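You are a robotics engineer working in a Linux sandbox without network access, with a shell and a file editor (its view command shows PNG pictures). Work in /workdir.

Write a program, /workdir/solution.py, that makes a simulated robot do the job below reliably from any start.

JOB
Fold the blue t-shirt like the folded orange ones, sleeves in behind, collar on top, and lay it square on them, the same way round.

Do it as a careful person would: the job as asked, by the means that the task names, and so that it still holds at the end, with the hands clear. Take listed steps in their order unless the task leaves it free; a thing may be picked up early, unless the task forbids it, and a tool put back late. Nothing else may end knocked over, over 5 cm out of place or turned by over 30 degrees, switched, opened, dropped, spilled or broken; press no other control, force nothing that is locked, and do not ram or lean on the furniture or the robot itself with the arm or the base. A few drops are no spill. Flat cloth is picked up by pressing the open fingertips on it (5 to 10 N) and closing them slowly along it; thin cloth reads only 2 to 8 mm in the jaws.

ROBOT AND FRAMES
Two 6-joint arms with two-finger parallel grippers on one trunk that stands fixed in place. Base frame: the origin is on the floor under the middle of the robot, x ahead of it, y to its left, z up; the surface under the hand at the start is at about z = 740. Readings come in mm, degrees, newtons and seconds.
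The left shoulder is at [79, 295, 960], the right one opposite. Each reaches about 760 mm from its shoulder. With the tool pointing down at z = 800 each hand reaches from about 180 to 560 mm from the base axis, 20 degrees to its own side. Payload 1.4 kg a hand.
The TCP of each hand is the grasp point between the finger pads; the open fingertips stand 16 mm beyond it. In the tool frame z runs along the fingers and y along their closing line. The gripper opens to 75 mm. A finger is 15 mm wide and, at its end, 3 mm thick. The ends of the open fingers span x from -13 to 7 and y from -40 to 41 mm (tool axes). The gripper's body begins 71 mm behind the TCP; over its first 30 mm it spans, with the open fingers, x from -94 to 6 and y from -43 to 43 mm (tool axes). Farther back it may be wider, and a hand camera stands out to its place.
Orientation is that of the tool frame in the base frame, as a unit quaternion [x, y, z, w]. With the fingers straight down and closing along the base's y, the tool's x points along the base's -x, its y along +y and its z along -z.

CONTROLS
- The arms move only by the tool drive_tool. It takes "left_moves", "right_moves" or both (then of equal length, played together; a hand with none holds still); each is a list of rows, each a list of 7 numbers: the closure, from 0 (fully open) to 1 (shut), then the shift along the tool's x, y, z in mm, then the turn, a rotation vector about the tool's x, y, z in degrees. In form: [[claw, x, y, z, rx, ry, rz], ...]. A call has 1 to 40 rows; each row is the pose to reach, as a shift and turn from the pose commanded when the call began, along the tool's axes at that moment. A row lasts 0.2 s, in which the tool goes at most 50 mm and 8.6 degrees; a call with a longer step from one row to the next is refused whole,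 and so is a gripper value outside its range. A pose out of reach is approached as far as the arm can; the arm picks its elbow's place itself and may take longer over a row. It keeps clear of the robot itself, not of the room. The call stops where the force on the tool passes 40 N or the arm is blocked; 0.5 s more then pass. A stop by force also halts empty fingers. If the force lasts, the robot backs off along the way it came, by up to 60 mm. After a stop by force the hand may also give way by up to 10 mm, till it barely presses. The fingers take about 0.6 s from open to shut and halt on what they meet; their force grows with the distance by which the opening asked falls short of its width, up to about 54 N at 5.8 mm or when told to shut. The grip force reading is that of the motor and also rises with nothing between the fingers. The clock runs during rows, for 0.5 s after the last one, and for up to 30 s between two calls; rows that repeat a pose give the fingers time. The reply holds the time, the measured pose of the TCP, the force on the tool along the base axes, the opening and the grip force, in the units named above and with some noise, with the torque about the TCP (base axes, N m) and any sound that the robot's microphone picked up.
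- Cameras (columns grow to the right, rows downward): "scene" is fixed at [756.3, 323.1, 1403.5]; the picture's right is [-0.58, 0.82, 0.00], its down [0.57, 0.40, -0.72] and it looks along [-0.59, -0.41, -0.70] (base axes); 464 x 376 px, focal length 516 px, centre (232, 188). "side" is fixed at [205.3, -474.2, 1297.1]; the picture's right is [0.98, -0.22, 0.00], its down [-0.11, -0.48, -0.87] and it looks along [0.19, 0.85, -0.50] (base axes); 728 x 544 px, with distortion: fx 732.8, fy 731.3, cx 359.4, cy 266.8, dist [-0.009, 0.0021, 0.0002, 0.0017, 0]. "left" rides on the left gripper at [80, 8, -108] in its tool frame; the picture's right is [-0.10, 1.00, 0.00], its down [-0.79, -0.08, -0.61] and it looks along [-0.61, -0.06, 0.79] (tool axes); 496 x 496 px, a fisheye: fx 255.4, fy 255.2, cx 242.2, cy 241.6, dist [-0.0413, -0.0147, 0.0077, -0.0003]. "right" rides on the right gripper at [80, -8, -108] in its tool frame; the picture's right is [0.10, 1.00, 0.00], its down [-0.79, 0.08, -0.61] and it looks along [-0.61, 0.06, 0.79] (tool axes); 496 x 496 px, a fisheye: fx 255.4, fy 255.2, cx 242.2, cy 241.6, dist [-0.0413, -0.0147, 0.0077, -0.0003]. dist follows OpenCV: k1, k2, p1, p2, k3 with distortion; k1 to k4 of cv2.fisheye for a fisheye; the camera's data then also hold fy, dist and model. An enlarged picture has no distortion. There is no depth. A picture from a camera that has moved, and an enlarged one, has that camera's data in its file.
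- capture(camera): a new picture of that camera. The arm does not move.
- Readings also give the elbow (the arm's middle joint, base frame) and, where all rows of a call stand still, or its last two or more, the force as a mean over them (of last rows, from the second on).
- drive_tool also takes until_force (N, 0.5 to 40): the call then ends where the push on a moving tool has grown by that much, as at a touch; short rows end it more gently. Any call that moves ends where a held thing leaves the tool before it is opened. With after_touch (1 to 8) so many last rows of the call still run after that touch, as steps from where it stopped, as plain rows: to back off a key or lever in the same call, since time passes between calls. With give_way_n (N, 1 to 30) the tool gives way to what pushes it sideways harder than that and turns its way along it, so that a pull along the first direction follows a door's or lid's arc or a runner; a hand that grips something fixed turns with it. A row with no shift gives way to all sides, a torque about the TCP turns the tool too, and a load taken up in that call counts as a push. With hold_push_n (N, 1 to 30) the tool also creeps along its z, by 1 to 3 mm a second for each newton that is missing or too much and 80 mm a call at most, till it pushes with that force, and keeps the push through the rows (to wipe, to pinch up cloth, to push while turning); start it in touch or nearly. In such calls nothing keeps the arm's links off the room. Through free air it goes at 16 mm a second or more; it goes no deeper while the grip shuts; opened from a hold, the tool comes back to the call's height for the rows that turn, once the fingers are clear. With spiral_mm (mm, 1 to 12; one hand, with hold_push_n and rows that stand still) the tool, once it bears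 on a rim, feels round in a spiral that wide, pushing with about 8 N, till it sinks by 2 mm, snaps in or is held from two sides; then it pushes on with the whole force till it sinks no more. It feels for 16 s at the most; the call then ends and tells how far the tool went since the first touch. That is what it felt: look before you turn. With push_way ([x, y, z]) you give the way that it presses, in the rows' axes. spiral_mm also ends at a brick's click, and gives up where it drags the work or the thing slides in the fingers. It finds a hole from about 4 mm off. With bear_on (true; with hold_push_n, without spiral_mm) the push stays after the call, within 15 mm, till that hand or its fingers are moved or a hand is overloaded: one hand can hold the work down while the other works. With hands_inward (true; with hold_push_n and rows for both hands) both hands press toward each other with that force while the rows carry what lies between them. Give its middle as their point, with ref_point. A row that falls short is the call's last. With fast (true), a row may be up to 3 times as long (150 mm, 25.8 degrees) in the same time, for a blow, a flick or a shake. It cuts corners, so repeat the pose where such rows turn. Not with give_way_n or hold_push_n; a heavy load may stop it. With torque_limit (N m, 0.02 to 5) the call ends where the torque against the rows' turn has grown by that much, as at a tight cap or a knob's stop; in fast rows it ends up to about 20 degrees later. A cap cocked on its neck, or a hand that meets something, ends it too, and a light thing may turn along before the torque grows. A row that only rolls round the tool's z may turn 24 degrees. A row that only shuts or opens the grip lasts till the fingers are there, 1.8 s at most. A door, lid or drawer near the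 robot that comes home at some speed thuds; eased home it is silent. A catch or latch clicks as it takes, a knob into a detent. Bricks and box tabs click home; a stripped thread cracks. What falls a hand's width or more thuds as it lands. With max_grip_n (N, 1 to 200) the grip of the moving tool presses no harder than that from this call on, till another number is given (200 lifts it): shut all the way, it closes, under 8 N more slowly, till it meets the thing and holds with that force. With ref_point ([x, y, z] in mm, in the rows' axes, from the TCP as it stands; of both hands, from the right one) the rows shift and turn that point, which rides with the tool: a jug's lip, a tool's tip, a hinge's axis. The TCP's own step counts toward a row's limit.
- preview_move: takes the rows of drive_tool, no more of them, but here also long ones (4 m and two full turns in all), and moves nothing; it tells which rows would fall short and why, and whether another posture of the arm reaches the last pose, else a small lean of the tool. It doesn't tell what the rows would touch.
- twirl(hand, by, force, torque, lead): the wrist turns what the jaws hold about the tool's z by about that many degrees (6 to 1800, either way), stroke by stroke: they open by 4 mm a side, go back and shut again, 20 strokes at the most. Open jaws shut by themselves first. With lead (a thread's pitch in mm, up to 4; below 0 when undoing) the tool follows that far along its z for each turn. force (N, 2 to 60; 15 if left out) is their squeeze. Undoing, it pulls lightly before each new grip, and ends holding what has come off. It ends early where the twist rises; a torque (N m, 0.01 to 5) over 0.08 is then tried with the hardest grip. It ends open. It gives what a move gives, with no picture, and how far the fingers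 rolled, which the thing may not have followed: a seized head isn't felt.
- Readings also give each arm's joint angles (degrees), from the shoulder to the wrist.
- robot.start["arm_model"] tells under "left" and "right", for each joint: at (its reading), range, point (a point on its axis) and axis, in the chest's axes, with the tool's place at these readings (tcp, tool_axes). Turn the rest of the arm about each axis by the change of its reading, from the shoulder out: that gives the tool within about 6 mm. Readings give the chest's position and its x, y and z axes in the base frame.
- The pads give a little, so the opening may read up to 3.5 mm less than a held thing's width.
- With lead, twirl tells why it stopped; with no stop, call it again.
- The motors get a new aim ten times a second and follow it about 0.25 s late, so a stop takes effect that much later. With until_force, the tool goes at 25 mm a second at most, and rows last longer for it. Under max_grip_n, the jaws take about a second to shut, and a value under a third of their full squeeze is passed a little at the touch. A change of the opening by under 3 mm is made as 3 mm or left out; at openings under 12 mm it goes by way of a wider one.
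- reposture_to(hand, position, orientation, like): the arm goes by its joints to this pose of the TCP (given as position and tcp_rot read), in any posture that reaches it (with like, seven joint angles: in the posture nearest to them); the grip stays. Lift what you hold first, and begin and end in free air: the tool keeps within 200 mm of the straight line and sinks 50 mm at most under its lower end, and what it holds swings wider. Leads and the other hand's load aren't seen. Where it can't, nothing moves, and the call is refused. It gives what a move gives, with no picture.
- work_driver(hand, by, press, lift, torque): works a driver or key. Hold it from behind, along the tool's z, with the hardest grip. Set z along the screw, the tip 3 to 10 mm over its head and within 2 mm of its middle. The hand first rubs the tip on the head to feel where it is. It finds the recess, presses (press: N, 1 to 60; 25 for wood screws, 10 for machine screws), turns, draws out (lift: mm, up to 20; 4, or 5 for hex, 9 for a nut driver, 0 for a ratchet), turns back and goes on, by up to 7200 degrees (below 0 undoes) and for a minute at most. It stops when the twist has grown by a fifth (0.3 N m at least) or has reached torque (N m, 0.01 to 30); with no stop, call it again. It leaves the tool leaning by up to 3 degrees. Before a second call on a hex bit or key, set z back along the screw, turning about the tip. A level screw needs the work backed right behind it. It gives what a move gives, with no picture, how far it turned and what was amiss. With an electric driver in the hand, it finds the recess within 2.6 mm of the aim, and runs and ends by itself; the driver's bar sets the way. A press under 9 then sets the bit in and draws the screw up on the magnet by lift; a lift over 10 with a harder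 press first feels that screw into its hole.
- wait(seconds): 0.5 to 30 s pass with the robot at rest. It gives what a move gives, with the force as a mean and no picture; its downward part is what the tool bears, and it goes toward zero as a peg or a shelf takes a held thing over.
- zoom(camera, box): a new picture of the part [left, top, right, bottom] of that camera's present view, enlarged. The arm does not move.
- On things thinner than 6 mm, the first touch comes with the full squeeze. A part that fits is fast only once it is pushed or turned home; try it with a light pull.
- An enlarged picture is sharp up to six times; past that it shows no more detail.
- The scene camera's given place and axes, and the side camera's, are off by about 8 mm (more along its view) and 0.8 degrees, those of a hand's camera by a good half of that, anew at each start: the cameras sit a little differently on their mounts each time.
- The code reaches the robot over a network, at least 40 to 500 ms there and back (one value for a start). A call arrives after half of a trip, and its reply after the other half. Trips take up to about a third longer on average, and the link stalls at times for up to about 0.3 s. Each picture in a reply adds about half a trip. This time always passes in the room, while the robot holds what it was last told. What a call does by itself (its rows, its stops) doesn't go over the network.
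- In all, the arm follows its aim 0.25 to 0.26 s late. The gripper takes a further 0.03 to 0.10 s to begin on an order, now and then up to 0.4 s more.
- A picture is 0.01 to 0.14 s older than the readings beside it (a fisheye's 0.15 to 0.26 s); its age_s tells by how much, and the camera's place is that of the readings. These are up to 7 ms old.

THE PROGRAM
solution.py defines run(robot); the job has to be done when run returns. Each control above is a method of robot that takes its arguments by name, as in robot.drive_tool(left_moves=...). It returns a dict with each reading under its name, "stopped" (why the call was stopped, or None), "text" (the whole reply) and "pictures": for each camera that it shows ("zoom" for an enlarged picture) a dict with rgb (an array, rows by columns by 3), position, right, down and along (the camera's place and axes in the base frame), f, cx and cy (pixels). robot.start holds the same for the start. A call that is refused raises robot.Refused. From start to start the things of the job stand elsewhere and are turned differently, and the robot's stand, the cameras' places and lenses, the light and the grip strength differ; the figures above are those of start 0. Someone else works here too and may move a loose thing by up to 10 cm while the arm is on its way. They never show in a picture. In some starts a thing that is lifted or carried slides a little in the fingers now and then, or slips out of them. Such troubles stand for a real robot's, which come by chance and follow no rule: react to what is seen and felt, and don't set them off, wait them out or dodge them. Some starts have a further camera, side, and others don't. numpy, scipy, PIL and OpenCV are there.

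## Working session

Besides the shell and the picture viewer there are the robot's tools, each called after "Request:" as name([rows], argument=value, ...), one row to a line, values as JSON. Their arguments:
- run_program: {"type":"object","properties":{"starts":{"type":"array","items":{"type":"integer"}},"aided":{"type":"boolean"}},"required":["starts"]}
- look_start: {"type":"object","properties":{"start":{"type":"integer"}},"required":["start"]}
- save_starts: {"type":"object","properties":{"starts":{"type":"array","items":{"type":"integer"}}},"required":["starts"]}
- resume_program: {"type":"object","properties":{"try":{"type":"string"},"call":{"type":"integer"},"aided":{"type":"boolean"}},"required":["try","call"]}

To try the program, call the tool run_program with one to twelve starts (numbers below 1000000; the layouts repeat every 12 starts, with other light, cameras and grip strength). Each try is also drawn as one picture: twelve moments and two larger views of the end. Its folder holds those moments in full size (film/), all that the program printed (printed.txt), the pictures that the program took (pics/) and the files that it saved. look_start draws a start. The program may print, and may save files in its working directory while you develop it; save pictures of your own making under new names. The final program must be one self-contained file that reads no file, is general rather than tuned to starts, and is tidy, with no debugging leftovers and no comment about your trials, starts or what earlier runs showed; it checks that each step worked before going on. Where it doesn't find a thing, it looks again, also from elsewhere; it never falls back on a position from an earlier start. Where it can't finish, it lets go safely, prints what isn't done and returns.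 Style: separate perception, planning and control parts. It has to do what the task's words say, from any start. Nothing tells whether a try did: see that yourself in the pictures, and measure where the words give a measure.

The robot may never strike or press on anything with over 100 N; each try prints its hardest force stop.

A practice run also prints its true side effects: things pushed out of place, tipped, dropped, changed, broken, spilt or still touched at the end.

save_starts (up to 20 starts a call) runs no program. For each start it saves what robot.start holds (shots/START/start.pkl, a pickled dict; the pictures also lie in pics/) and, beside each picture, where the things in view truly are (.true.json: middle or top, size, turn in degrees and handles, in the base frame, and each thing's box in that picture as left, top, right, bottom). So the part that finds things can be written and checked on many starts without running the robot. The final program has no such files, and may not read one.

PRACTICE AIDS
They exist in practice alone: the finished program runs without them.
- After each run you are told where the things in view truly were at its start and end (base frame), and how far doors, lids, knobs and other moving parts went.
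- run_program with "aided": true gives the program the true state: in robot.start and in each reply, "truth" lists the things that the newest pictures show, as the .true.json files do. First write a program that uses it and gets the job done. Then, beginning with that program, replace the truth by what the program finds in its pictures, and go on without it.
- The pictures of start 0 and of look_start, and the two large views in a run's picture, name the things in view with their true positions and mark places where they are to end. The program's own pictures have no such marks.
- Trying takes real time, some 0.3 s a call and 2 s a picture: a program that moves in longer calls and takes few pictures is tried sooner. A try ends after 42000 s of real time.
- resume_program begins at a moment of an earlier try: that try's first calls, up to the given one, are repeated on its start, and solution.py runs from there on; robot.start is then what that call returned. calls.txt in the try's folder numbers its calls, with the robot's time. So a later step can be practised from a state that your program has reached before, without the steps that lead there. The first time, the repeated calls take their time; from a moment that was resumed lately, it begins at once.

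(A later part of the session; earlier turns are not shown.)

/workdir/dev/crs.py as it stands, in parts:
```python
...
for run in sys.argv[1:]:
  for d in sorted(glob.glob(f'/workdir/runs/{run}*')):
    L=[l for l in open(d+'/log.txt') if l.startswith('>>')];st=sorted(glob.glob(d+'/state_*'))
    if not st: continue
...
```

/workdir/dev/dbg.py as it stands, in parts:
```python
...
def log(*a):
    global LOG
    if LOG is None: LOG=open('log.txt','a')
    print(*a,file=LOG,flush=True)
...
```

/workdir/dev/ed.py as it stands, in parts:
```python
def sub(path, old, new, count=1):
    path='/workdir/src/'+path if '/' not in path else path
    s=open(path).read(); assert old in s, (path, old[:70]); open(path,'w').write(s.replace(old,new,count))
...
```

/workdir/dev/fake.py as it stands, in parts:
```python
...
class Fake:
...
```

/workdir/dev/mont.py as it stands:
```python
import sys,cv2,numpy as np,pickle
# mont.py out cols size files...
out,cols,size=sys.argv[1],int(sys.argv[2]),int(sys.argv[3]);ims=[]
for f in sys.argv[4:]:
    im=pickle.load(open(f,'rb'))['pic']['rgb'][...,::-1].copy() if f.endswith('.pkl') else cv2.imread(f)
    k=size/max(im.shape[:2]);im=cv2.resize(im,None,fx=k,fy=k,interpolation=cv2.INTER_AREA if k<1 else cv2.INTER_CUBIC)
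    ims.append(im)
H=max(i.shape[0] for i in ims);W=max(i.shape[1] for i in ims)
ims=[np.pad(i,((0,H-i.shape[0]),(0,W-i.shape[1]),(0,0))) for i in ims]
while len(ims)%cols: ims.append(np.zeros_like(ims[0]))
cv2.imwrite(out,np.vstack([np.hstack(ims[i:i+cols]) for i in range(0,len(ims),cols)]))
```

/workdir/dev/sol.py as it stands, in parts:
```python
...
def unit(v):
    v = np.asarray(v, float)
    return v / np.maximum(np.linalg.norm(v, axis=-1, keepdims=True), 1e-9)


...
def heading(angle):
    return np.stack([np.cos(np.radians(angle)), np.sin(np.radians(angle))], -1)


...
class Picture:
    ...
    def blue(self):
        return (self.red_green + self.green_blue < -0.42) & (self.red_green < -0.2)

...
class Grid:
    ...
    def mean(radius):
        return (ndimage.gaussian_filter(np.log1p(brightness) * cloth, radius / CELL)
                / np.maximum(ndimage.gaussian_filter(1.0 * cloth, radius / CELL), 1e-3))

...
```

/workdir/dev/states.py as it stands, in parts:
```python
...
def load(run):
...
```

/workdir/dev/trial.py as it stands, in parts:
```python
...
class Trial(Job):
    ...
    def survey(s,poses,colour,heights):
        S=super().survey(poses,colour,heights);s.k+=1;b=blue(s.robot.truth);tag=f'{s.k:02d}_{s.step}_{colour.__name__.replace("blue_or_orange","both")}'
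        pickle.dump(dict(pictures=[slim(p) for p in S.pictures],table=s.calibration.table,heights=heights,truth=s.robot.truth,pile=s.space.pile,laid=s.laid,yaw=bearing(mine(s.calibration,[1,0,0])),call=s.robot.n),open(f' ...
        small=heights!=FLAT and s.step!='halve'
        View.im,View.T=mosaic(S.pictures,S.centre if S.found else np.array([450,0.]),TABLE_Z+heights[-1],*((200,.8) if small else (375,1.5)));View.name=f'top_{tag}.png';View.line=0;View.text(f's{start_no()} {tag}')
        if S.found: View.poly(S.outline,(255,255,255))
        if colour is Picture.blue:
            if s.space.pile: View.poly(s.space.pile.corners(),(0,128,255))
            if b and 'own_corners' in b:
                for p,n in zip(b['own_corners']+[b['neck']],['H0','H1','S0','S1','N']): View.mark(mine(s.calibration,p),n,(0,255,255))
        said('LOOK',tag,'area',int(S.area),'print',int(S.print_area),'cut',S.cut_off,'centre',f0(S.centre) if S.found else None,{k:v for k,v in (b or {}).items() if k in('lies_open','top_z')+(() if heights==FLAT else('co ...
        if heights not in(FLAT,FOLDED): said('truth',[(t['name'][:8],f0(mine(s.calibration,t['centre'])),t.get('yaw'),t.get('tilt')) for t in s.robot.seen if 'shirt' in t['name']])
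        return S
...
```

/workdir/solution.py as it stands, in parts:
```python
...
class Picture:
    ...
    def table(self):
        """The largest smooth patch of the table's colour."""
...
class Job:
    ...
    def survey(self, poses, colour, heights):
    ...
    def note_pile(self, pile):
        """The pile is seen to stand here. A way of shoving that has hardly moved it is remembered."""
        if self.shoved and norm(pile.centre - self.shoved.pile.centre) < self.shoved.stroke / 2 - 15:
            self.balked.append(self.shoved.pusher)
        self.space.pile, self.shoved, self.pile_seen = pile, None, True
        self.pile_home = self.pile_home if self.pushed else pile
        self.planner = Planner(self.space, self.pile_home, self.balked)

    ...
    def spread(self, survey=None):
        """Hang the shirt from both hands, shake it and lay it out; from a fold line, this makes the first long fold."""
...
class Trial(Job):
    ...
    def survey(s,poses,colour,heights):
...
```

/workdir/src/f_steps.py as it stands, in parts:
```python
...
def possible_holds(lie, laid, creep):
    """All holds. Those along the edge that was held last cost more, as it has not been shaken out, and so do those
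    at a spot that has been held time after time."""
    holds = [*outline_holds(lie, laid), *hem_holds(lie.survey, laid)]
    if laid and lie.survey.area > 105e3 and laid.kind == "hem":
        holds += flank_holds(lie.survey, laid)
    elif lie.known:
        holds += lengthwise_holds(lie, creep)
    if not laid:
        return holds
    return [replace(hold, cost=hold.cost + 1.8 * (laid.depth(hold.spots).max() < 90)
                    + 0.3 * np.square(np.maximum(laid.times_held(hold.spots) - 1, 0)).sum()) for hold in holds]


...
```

View /tmp/m.png

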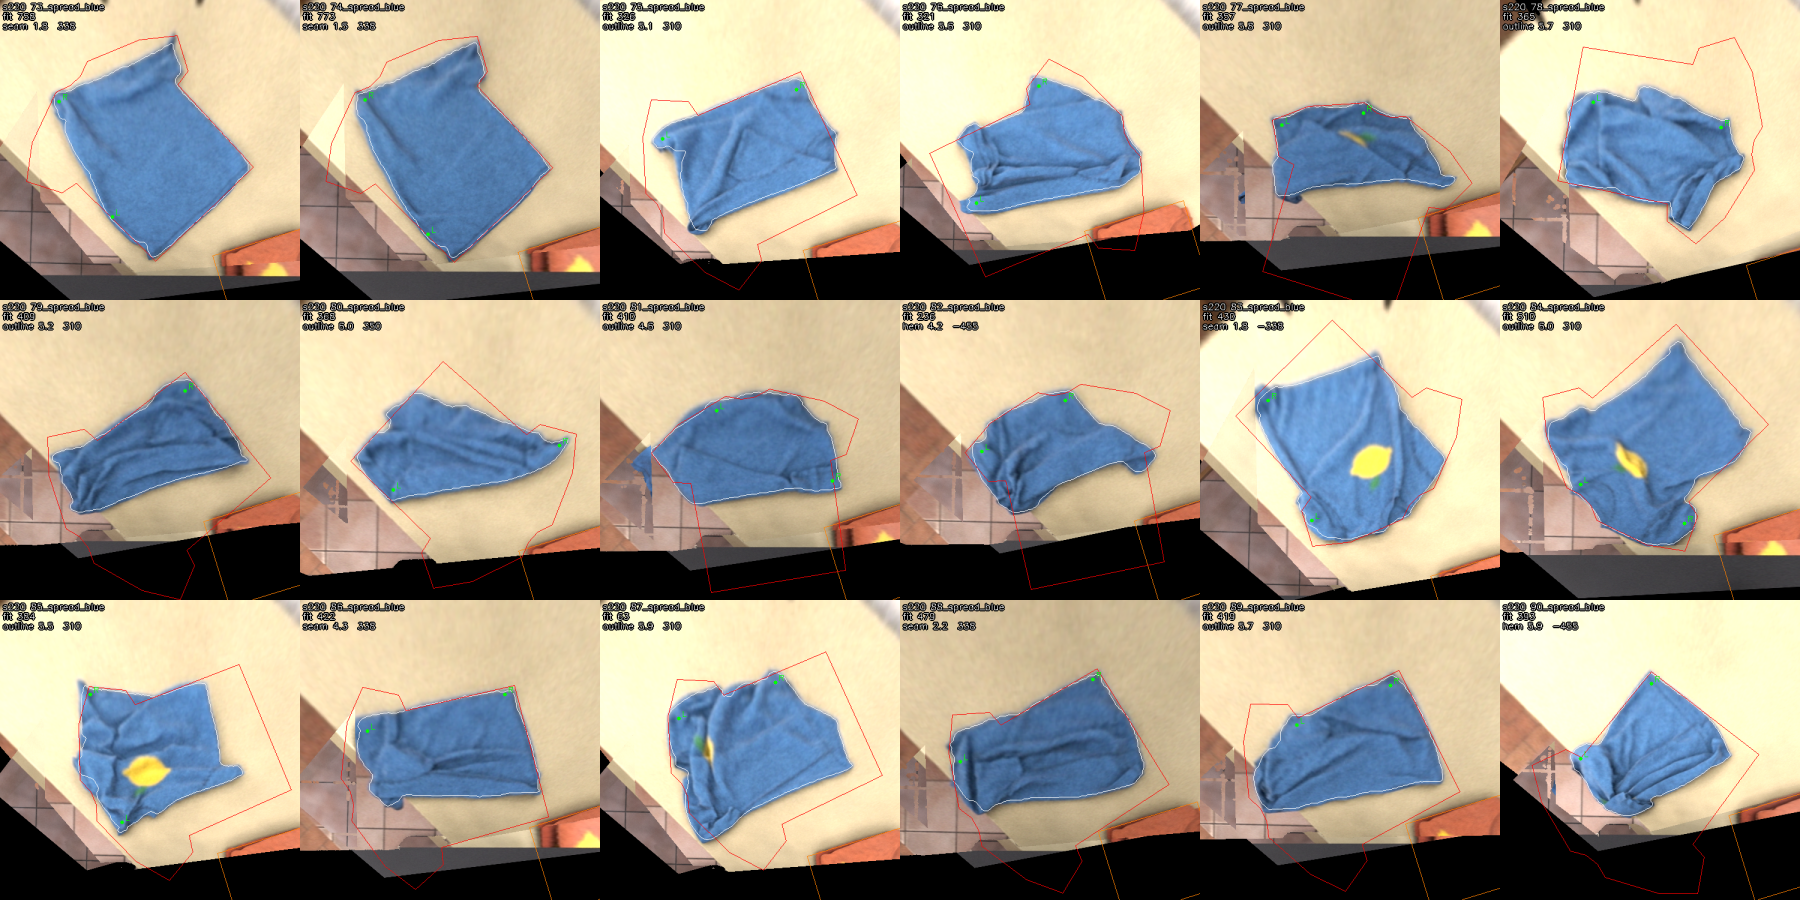

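```bash
cd /workdir/dev; cat > t_x.py <<'EOF'
from trial import *
import re
for run in ['043','044','045','046','047','048','049']:
  for d in sorted(glob.glob(f'/workdir/runs/{run}*')):
    L=[l for l in open(d+'/log.txt') if l.startswith('>>')];kind=None
    for i,l in enumerate(L):
        w=l.split()
        if w[1]=='HOLD': kind=w[2]
        if w[1]=='LOOK' and kind=='hem' and 'blue' in w[2] and int(w[4])>105e3 and L[i+1].startswith('>> lie'):
            try: K=pickle.load(open(f'{d}/look_{w[2]}.pkl','rb'))
            except Exception: continue
            v=L[i+1].replace(',','').split();sc,ang=int(v[3]),int(v[8])
            if not K['laid']: continue
            ag=heading(ang)@K['laid'].trail;b=blue(K['truth']);tr=None
            if b and 'own_corners' in b: tr=round(float(unit(np.array(b['neck'][:2])-np.mean(b['own_corners'][:2],0)[:2])@K['laid'].trail),1)
            if ag<.6 or (tr is not None and tr<.6): print(d[14:],w[2][:2],int(w[4])//1000,sc,v[-1],round(ag,1),tr)
EOF
python3 t_x.py
```

```text
043_start147 06 122 328 True 0.3 0.4
043_start148 26 140 460 False -0.9 -0.9
043_start148 39 111 386 True 0.1 0.2
043_start152 05 106 393 False -0.9 -0.9
043_start154 06 140 592 False -0.9 -0.9
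043_start154 09 111 566 False 0.1 -0.0
043_start154 13 128 745 False 0.1 0.3
043_start160 09 110 501 False -1.0 -0.9
043_start160 11 135 442 True 0.4 0.2
043_start164 08 113 425 False -1.0 -0.9
043_start172 08 123 427 True -1.0 -0.9
043_start172 17 137 512 True 0.1 0.1
048_start181 07 122 369 False -1.0 1.0
048_start184 09 126 527 False 0.2 0.2
048_start184 20 119 287 True 0.4 -0.9
048_start185 27 106 577 False -1.0 0.0
048_start188 11 124 473 False 0.5 0.4
048_start196 55 109 381 True -0.8 -0.9
048_start196 56 111 497 False 0.2 0.3
048_start197 66 128 407 False -0.9 1.0
049_start219 14 126 408 False 0.2 None
049_start220 73 142 758 False -0.9 None
049_start222 13 126 421 False -0.8 None
049_start224 10 137 480 False -1.0 None
049_start225 19 109 493 False -1.0 None
```

```bash
cd /workdir/dev; cat > e_x.py <<'EOF'
from ed import *
sub('f_steps.py','''    if laid and lie.survey.area > 105e3 and laid.kind == "hem":
''','''    by_hem = laid and laid.kind == "hem" and (lie.spread.score < 440 or heading(lie.spread.angle) @ laid.trail > 0.6)
    if by_hem and lie.survey.area > 105e3:
''')
EOF
python3 e_x.py; python3 build.py; (timeout 420 python3 syn3.py 188 > /tmp/a.txt 2>&1 & (python3 rp.py 049_start220 73; python3 rp.py 049_start222 49; timeout 300 python3 syn2.py 3; python3 pack.py 11300; cd /tmp/x_start0; rm -f *; cat > /tmp/t2.py <<'EOF'
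import sys;sys.path.insert(0,'/workdir/dev')
import fake,types,pickle,glob
F=fake.Fake(0);F.verbose=False;F.truth=None;F.start['truth']=None
C=pickle.load(open(sorted(glob.glob('/workdir/runs/048_start180/state*'))[0],'rb'))['calibration']
g={'__name__':'prog'};sys.modules['prog']=types.ModuleType('prog')
exec(compile(open('/workdir/solution.py').read(),'solution.py','exec'),g)
g['Job'].get_bearings=lambda s:(s.calibration.__dict__.update(C.__dict__),setattr(s.calibration,'table',g['Rectangle'](**C.table.__dict__)),s.note_pile(g['Rectangle'](fake.np.array([560.,-316]),0.,244.,215.)))
g['MAX_STEPS']=2;g['LAST_STEPS']=0
g['run'](F)
EOF
timeout 200 python3 /tmp/t2.py) > /tmp/b.txt 2>&1; wait); cut -c1-170 /tmp/a.txt /tmp/b.txt
```

```text
50 == 188 home c[106, -689] a-30.2 L245 W225 berth c[448, -354] a26.4 L245 W225
71   fold [340, -200] -5 T360 c2.5
72    pinch [[507, -20, -85, 30], [484, -446, 85, 0]] skews [8, 2]
81   packet [440, -60] 25 T234 c0.9
82    pinch [[368, -195, -4, 45], [487, -204, -9, -5]] skews [0, 5]
140    Pr t-12 l22 side0 -> [204, -691] 6 goal [359, -539] 80 stackcost 10.3
229    Pr t-12 l10 side0 -> [290, -636] 33 goal [372, -488] 83 stackcost 8.8
311    Pr t-8 l0 side0 -> [404, -482] 81 goal [402, -465] 81 stackcost 6.0
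398    Pr t-12 l10 side0 -> [408, -380] 51 goal [451, -314] 32 stackcost 5.0
   lie score 757 origin [477, -266] angle 44 wings 0.81 0.51 face False
   HOLD hem 5.1 rank 8 up -0.0 ['l'] gap 289 slack True lay [660, -200] 20.0 -455 5.9 None | first [('hem', 2.8), ('seam', 3.2), ('seam', 3.3), ('seam', 3.5), ('seam', 3.
   pinch [588, -79, 740, -60, 45, 0] [706, -344, 740, -13, 40, 0]
   hang [[419, -136, 1265, -64, 83, 20], [516, -404, 1265, -17, 70, 5]]
spread 27 s
   lie score 216 origin [316, 467] angle -7 wings 0.89 1.0 face False
   HOLD outline 8.2 rank 0 up 0.0 ['r'] gap 207 slack True lay [320, -20] 0.0 350 4.4 None | first [('outline', 8.2), ('outline', 8.7), ('outline', 8.9), ('outline', 10.4
   pinch [500, 398, 740, -8, 0, 0] [375, 233, 740, 40, 35, 0]
   hang [[478, 81, 1250, 11, 54, -44], [478, -121, 1250, 62, 50, -41]]
spread 50 s
== 3
  fold [340, 100] 10 T360 c1.7
   pinch [[466, 319, -79, 0], [536, -103, 91, 25]] skews [1, 9]
  packet [360, 180] -5 T234 c0.7
  packet [360, 200] -5 T234 c0.6
   pinch [[469, 131, 4, -5], [341, 109, 9, 25]] skews [-5, 0]
   shove Pusher(hand='right', width=75.0, tilt=-14, lean=0, cost=0.0) c[420, -188] a3.9 L247 W217
   shove Pusher(hand='right', width=75.0, tilt=-14, lean=0, cost=0.0) c[422, -218] a3.9 L247 W217
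   pinch [[339, 273, -82, 20], [321, 133, 73, 40]] skews [15, 10]
   shove Pusher(hand='right', width=75.0, tilt=-14, lean=0, cost=0.0) c[411, -337] a-1.6 L247 W217
  None False 147s
clashes {'add_lay', 'Survey'}
4 steps ['DONE the blue shirt is not folded False']
```

Request:
run_program(starts=[228,229,230,231,232,233,234,235,236,237,238,239], aided=false)

```text
start 228: the program ran to its end; ended at 442 s after 218 calls; force stops 0; side effects: none; picture: runs/050_start228/film.png
truly, at the start (base frame, mm): blue t-shirt middle [490.0, 77.0, 766.0], its own corners (two of the hem, then the upper outer ends) [[435.0, 53.0, 746.0], [461.0, 100.0, 742.0], [500.0, 44.0, 741.0], [487.0, 223.0, 747.0]], the middle of its top edge [529.0, 116.0, 742.0], 20% lying open; folded orange t-shirt middle [559.0, -316.0, 771.0], turned -92.0 degrees; folded orange t-shirt middle [557.0, -315.0, 750.0], turned -95.0 degrees
truly, at the end (base frame, mm): blue t-shirt middle [547.0, -302.0, 794.0], its own corners (two of the hem, then the upper outer ends) [[644.0, -253.0, 789.0], [646.0, -305.0, 793.0], [602.0, -252.0, 803.0], [601.0, -304.0, 802.0]], the middle of its top edge [664.0, -316.0, 784.0], 28% lying open; folded orange t-shirt middle [550.0, -305.0, 771.0], turned -88.0 degrees; folded orange t-shirt middle [548.0, -305.0, 750.0], turned -90.0 degrees
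15 steps ['DONE None False']

start 229: the program ran to its end; ended at 820 s after 486 calls; force stops 0; side effects: none; picture: runs/050_start229/film.png
truly, at the start (base frame, mm): blue t-shirt middle [498.0, 130.0, 766.0], its own corners (two of the hem, then the upper outer ends) [[442.0, 109.0, 746.0], [471.0, 155.0, 742.0], [507.0, 96.0, 741.0], [503.0, 276.0, 747.0]], the middle of its top edge [540.0, 166.0, 742.0], 20% lying open; folded orange t-shirt middle [451.0, -377.0, 771.0], turned -80.0 degrees; folded orange t-shirt middle [451.0, -367.0, 750.0], turned -83.0 degrees
truly, at the end (base frame, mm): blue t-shirt middle [430.0, -380.0, 791.0], its own corners (two of the hem, then the upper outer ends) [[526.0, -331.0, 790.0], [538.0, -432.0, 788.0], [492.0, -373.0, 786.0], [492.0, -408.0, 794.0]], the middle of its top edge [559.0, -369.0, 783.0], 30% lying open; folded orange t-shirt middle [453.0, -364.0, 771.0], turned -84.0 degrees; folded orange t-shirt middle [455.0, -360.0, 750.0], turned -87.0 degrees
34 steps ['DONE None False']

start 230: the program ran to its end; ended at 837 s after 492 calls; force stops 0; side effects: none; picture: runs/050_start230/film.png
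truly, at the start (base frame, mm): blue t-shirt middle [445.0, -49.0, 766.0], its own corners (two of the hem, then the upper outer ends) [[386.0, -50.0, 746.0], [428.0, -17.0, 742.0], [442.0, -84.0, 741.0], [498.0, 87.0, 747.0]], the middle of its top edge [497.0, -29.0, 742.0], 20% lying open; folded orange t-shirt middle [494.0, -412.0, 771.0], turned -107.0 degrees; folded orange t-shirt middle [492.0, -409.0, 750.0], turned -110.0 degrees
truly, at the end (base frame, mm): blue t-shirt middle [500.0, -404.0, 794.0], its own corners (two of the hem, then the upper outer ends) [[600.0, -382.0, 794.0], [593.0, -468.0, 791.0], [564.0, -417.0, 787.0], [548.0, -455.0, 795.0]], the middle of its top edge [626.0, -419.0, 778.0], 29% lying open; folded orange t-shirt middle [501.0, -408.0, 771.0], turned -107.0 degrees; folded orange t-shirt middle [498.0, -408.0, 750.0], turned -109.0 degrees
32 steps ['DONE None False']

start 231: the program ran to its end; ended at 899 s after 431 calls; force stops 0; side effects: none; picture: runs/050_start231/film.png
truly, at the start (base frame, mm): blue t-shirt middle [553.0, 35.0, 766.0], its own corners (two of the hem, then the upper outer ends) [[507.0, -4.0, 746.0], [518.0, 49.0, 742.0], [572.0, 6.0, 741.0], [508.0, 174.0, 747.0]], the middle of its top edge [580.0, 83.0, 742.0], 20% lying open; folded orange t-shirt middle [443.0, -320.0, 771.0], turned -93.0 degrees; folded orange t-shirt middle [441.0, -320.0, 750.0], turned -96.0 degrees
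truly, at the end (base frame, mm): blue t-shirt middle [436.0, -311.0, 793.0], its own corners (two of the hem, then the upper outer ends) [[546.0, -256.0, 784.0], [527.0, -350.0, 804.0], [487.0, -316.0, 787.0], [495.0, -344.0, 796.0]], the middle of its top edge [555.0, -348.0, 786.0], 30% lying open; folded orange t-shirt middle [450.0, -306.0, 771.0], turned -97.0 degrees; folded orange t-shirt middle [447.0, -311.0, 750.0], turned -100.0 degrees
29 steps ['DONE None False']

start 232: the program ran to its end; ended at 1421 s after 840 calls; force stops 0; side effects: none; picture: runs/050_start232/film.png
truly, at the start (base frame, mm): blue t-shirt middle [459.0, -356.0, 766.0], its own corners (two of the hem, then the upper outer ends) [[419.0, -313.0, 746.0], [472.0, -321.0, 742.0], [431.0, -377.0, 741.0], [596.0, -305.0, 747.0]], the middle of its top edge [509.0, -381.0, 742.0], 20% lying open; folded orange t-shirt middle [141.0, -578.0, 771.0], turned -158.0 degrees; folded orange t-shirt middle [146.0, -572.0, 750.0], turned -161.0 degrees
truly, at the end (base frame, mm): blue t-shirt middle [152.0, -574.0, 794.0], its own corners (two of the hem, then the upper outer ends) [[217.0, -664.0, 785.0], [184.0, -704.0, 793.0], [187.0, -602.0, 801.0], [198.0, -619.0, 806.0]], the middle of its top edge [162.0, -688.0, 803.0], 28% lying open; folded orange t-shirt middle [161.0, -591.0, 771.0], turned -161.0 degrees; folded orange t-shirt middle [158.0, -575.0, 750.0], turned -164.0 degrees
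59 steps ['DONE None False']

start 233: the program ran to its end; ended at 2306 s after 1136 calls; force stops 5, the hardest at 41 N; side effects: ct pile was pushed out of place; picture: runs/050_start233/film.png
truly, at the start (base frame, mm): blue t-shirt middle [392.0, 265.0, 766.0], its own corners (two of the hem, then the upper outer ends) [[383.0, 206.0, 746.0], [357.0, 253.0, 742.0], [425.0, 256.0, 741.0], [266.0, 339.0, 747.0]], the middle of its top edge [380.0, 319.0, 742.0], 20% lying open; folded orange t-shirt middle [611.0, 74.0, 771.0], turned -58.0 degrees; folded orange t-shirt middle [609.0, 73.0, 750.0], turned -61.0 degrees
truly, at the end (base frame, mm): blue t-shirt middle [426.0, 395.0, 760.0], its own corners (two of the hem, then the upper outer ends) [[495.0, 380.0, 742.0], [413.0, 530.0, 742.0], [380.0, 217.0, 742.0], [462.0, 568.0, 754.0]], the middle of its top edge [516.0, 340.0, 746.0], 29% lying open
80 steps ['TIMEOUT']

start 234: the program ran to its end; ended at 625 s after 366 calls; force stops 0; side effects: none; picture: runs/050_start234/film.png
truly, at the start (base frame, mm): blue t-shirt middle [551.0, -87.0, 766.0], its own corners (two of the hem, then the upper outer ends) [[498.0, -113.0, 746.0], [521.0, -65.0, 742.0], [563.0, -120.0, 741.0], [541.0, 59.0, 747.0]], the middle of its top edge [589.0, -46.0, 742.0], 20% lying open; folded orange t-shirt middle [536.0, -462.0, 771.0], turned -105.0 degrees; folded orange t-shirt middle [534.0, -460.0, 750.0], turned -108.0 degrees
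truly, at the end (base frame, mm): blue t-shirt middle [520.0, -443.0, 794.0], its own corners (two of the hem, then the upper outer ends) [[612.0, -453.0, 791.0], [591.0, -581.0, 755.0], [556.0, -451.0, 791.0], [579.0, -482.0, 786.0]], the middle of its top edge [638.0, -479.0, 780.0], 31% lying open; folded orange t-shirt middle [523.0, -444.0, 771.0], turned -103.0 degrees; folded orange t-shirt middle [521.0, -446.0, 750.0], turned -106.0 degrees
25 steps ['DONE None False']

start 235: the program ran to its end; ended at 434 s after 232 calls; force stops 0; side effects: none; picture: runs/050_start235/film.png
truly, at the start (base frame, mm): blue t-shirt middle [427.0, 49.0, 766.0], its own corners (two of the hem, then the upper outer ends) [[373.0, 24.0, 746.0], [397.0, 72.0, 742.0], [438.0, 16.0, 741.0], [419.0, 195.0, 747.0]], the middle of its top edge [465.0, 89.0, 742.0], 20% lying open; folded orange t-shirt middle [416.0, -426.0, 771.0], turned -103.0 degrees; folded orange t-shirt middle [415.0, -426.0, 750.0], turned -106.0 degrees
truly, at the end (base frame, mm): blue t-shirt middle [412.0, -414.0, 796.0], its own corners (two of the hem, then the upper outer ends) [[520.0, -392.0, 794.0], [497.0, -474.0, 791.0], [463.0, -440.0, 787.0], [467.0, -427.0, 795.0]], the middle of its top edge [527.0, -458.0, 783.0], 29% lying open; folded orange t-shirt middle [423.0, -419.0, 771.0], turned -110.0 degrees; folded orange t-shirt middle [422.0, -416.0, 750.0], turned -113.0 degrees
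14 steps ['DONE None False']

start 236: the program ran to its end; ended at 1293 s after 643 calls; force stops 0; side effects: none; picture: runs/050_start236/film.png
truly, at the start (base frame, mm): blue t-shirt middle [281.0, -335.0, 766.0], its own corners (two of the hem, then the upper outer ends) [[235.0, -296.0, 746.0], [289.0, -298.0, 742.0], [256.0, -359.0, 741.0], [410.0, -266.0, 747.0]], the middle of its top edge [333.0, -352.0, 742.0], 20% lying open; folded orange t-shirt middle [109.0, -698.0, 771.0], turned -122.0 degrees; folded orange t-shirt middle [115.0, -691.0, 750.0], turned -125.0 degrees
truly, at the end (base frame, mm): blue t-shirt middle [112.0, -701.0, 792.0], its own corners (two of the hem, then the upper outer ends) [[240.0, -750.0, 787.0], [165.0, -798.0, 799.0], [166.0, -757.0, 790.0], [174.0, -707.0, 787.0]], the middle of its top edge [177.0, -791.0, 800.0], 28% lying open; folded orange t-shirt middle [134.0, -706.0, 771.0], turned -133.0 degrees; folded orange t-shirt middle [133.0, -705.0, 750.0], turned -133.0 degrees
45 steps ['DONE None False']

start 237: the program ran to its end; ended at 1088 s after 600 calls; force stops 1, the hardest at 40 N; side effects: none; picture: runs/050_start237/film.png
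truly, at the start (base frame, mm): blue t-shirt middle [520.0, 70.0, 766.0], its own corners (two of the hem, then the upper outer ends) [[461.0, 64.0, 746.0], [500.0, 101.0, 742.0], [520.0, 35.0, 741.0], [562.0, 210.0, 747.0]], the middle of its top edge [570.0, 95.0, 742.0], 20% lying open; folded orange t-shirt middle [512.0, -353.0, 771.0], turned -114.0 degrees; folded orange t-shirt middle [511.0, -345.0, 750.0], turned -116.0 degrees
truly, at the end (base frame, mm): blue t-shirt middle [501.0, -344.0, 794.0], its own corners (two of the hem, then the upper outer ends) [[595.0, -350.0, 791.0], [590.0, -422.0, 789.0], [554.0, -311.0, 799.0], [541.0, -390.0, 791.0]], the middle of its top edge [611.0, -396.0, 783.0], 28% lying open; folded orange t-shirt middle [506.0, -341.0, 771.0], turned -104.0 degrees; folded orange t-shirt middle [509.0, -344.0, 750.0], turned -109.0 degrees
43 steps ['DONE None False']

start 238: the program ran to its end; ended at 580 s after 300 calls; force stops 0; side effects: none; picture: runs/050_start238/film.png
truly, at the start (base frame, mm): blue t-shirt middle [499.0, 90.0, 766.0], its own corners (two of the hem, then the upper outer ends) [[454.0, 51.0, 746.0], [464.0, 103.0, 742.0], [519.0, 61.0, 741.0], [451.0, 228.0, 747.0]], the middle of its top edge [525.0, 139.0, 742.0], 20% lying open; folded orange t-shirt middle [469.0, -329.0, 771.0], turned -65.0 degrees; folded orange t-shirt middle [466.0, -327.0, 750.0], turned -68.0 degrees
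truly, at the end (base frame, mm): blue t-shirt middle [446.0, -354.0, 790.0], its own corners (two of the hem, then the upper outer ends) [[507.0, -267.0, 783.0], [562.0, -348.0, 788.0], [535.0, -348.0, 794.0], [507.0, -369.0, 795.0]], the middle of its top edge [563.0, -295.0, 783.0], 31% lying open; folded orange t-shirt middle [469.0, -329.0, 771.0], turned -65.0 degrees; folded orange t-shirt middle [466.0, -327.0, 750.0], turned -68.0 degrees
22 steps ['DONE None False']

start 239: the program ran to its end; ended at 475 s after 236 calls; force stops 0; side effects: none; picture: runs/050_start239/film.png
truly, at the start (base frame, mm): blue t-shirt middle [500.0, 82.0, 766.0], its own corners (two of the hem, then the upper outer ends) [[446.0, 57.0, 746.0], [470.0, 105.0, 742.0], [511.0, 49.0, 741.0], [493.0, 228.0, 747.0]], the middle of its top edge [539.0, 122.0, 742.0], 20% lying open; folded orange t-shirt middle [569.0, -292.0, 771.0], turned -111.0 degrees; folded orange t-shirt middle [568.0, -286.0, 750.0], turned -114.0 degrees
truly, at the end (base frame, mm): blue t-shirt middle [558.0, -265.0, 793.0], its own corners (two of the hem, then the upper outer ends) [[674.0, -209.0, 784.0], [662.0, -302.0, 793.0], [607.0, -253.0, 807.0], [614.0, -280.0, 797.0]], the middle of its top edge [669.0, -272.0, 788.0], 29% lying open; folded orange t-shirt middle [566.0, -269.0, 771.0], turned -93.0 degrees; folded orange t-shirt middle [563.0, -272.0, 750.0], turned -96.0 degrees
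15 steps ['DONE None False']
```

```bash
cd /workdir; ls; ls runs | grep '^050'; cat dev/fin.py; cat dev/short.py; wc -l src/*.py
```

```text
dev
log.txt
pics
runs
shots
solution.py
src
start0
050_start228
050_start229
050_start230
050_start231
050_start232
050_start233
050_start234
050_start235
050_start236
050_start237
050_start238
050_start239
"final stack views: fin.py run"
import sys,glob,os
F=[]
for d in sorted(glob.glob(f'/workdir/runs/{sys.argv[1]}_start*')):
    f=sorted(glob.glob(d+'/top_*_inspect_blue.png'),key=lambda s:int(s.split('top_')[1].split('_')[0]))
    g=sorted(glob.glob(d+'/top_*_restore_blue.png'),key=lambda s:int(s.split('top_')[1].split('_')[0]))
    F+=f[-1:]+g[-1:]
os.system('python3 /workdir/dev/mont.py /tmp/m.png 6 320 '+' '.join(F))
"one line per step: short.py run starts..."
import sys,re
for st in sys.argv[2:]:
    print('==',st);line=''
    for l in open(f'/workdir/runs/{sys.argv[1]}_start{st}/log.txt'):
        if not l.startswith('>> '): continue
        l=l[3:].strip();w=l.split()
        if w[0]=='STEP':
            if line: print(line)
            line=f'{w[3]} {w[1]}'
        elif w[0]=='LOOK' and 'blue' in w[1]: line+=f' #{w[1][:2]}'
        elif w[0]=='lie' and ' fit' not in line: line+=f' fit{w[2]}{"U" if w[-1]=="True" else "d"}'
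        elif w[0]=='HOLD': line+=f' {w[1][:4]} {w[2]} r{w[4]} g{w[6]} '+re.search(r'\] \S+ (-?\d+)',l).group(1)
        elif w[0]=='pinch': line+=' P'+'/'.join(re.findall(r'\], ([\d.]+)\)',l))
        elif w[0]=='taut': line+=f' ->{w[-1]}'
        elif w[0].endswith('_flaw'): line+=f' {w[0][:-5]} {w[1]} '+re.search(r'w (\[.*?\])',l).group(1).replace(', ',' ')+' '+l[l.index('out'):]
        elif w[0]=='PRINT': line+=' !'+' '.join(w[1:])[:70]
        elif w[0] in('tow','shove','DONE','TIMEOUT','FAILED','NO'): line+=' '+' '.join(w[:1 if w[0] in('tow','shove') else 6])
    print(line)
   181 src/a_base.py
   314 src/b_vision.py
   142 src/c_survey.py
   186 src/c_tshirt.py
   306 src/d_plan.py
   310 src/e_legs.py
   223 src/f_pile.py
   634 src/f_steps.py
    98 src/g_control.py
   408 src/h_job.py
  2802 total
```

```bash
cd /workdir; python3 dev/fin.py 050; ls runs/050_start234 | head -50
```

```text
calls.pkl
calls.txt
done.txt
film
film.png
log.txt
look_01_start_orange.pkl
look_02_spread_blue.pkl
look_03_spread_blue.pkl
look_04_spread_blue.pkl
look_05_spread_blue.pkl
look_06_spread_blue.pkl
look_07_spread_blue.pkl
look_08_spread_blue.pkl
look_09_tuck_blue.pkl
look_10_halve_blue.pkl
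look_11_stack_blue.pkl
look_12_spread_blue.pkl
look_13_spread_blue.pkl
look_14_spread_blue.pkl
look_15_tuck_blue.pkl
look_16_halve_blue.pkl
look_17_stack_blue.pkl
look_18_stack_orange.pkl
look_19_stack_blue.pkl
look_20_stack_orange.pkl
look_21_stack_blue.pkl
look_22_stack_orange.pkl
look_23_stack_blue.pkl
look_24_stack_orange.pkl
look_25_inspect_blue.pkl
look_26_inspect_both.pkl
look_27_inspect_blue.pkl
look_28_inspect_both.pkl
look_29_restore_blue.pkl
look_30_restore_both.pkl
look_31_restore_blue.pkl
look_32_restore_both.pkl
look_33_restore_blue.pkl
look_34_restore_both.pkl
pics
printed.txt
solution.py
state_028_spread.pkl
state_044_spread.pkl
state_060_spread.pkl
state_076_spread.pkl
state_094_spread.pkl
state_110_spread.pkl
state_128_spread.pkl
```

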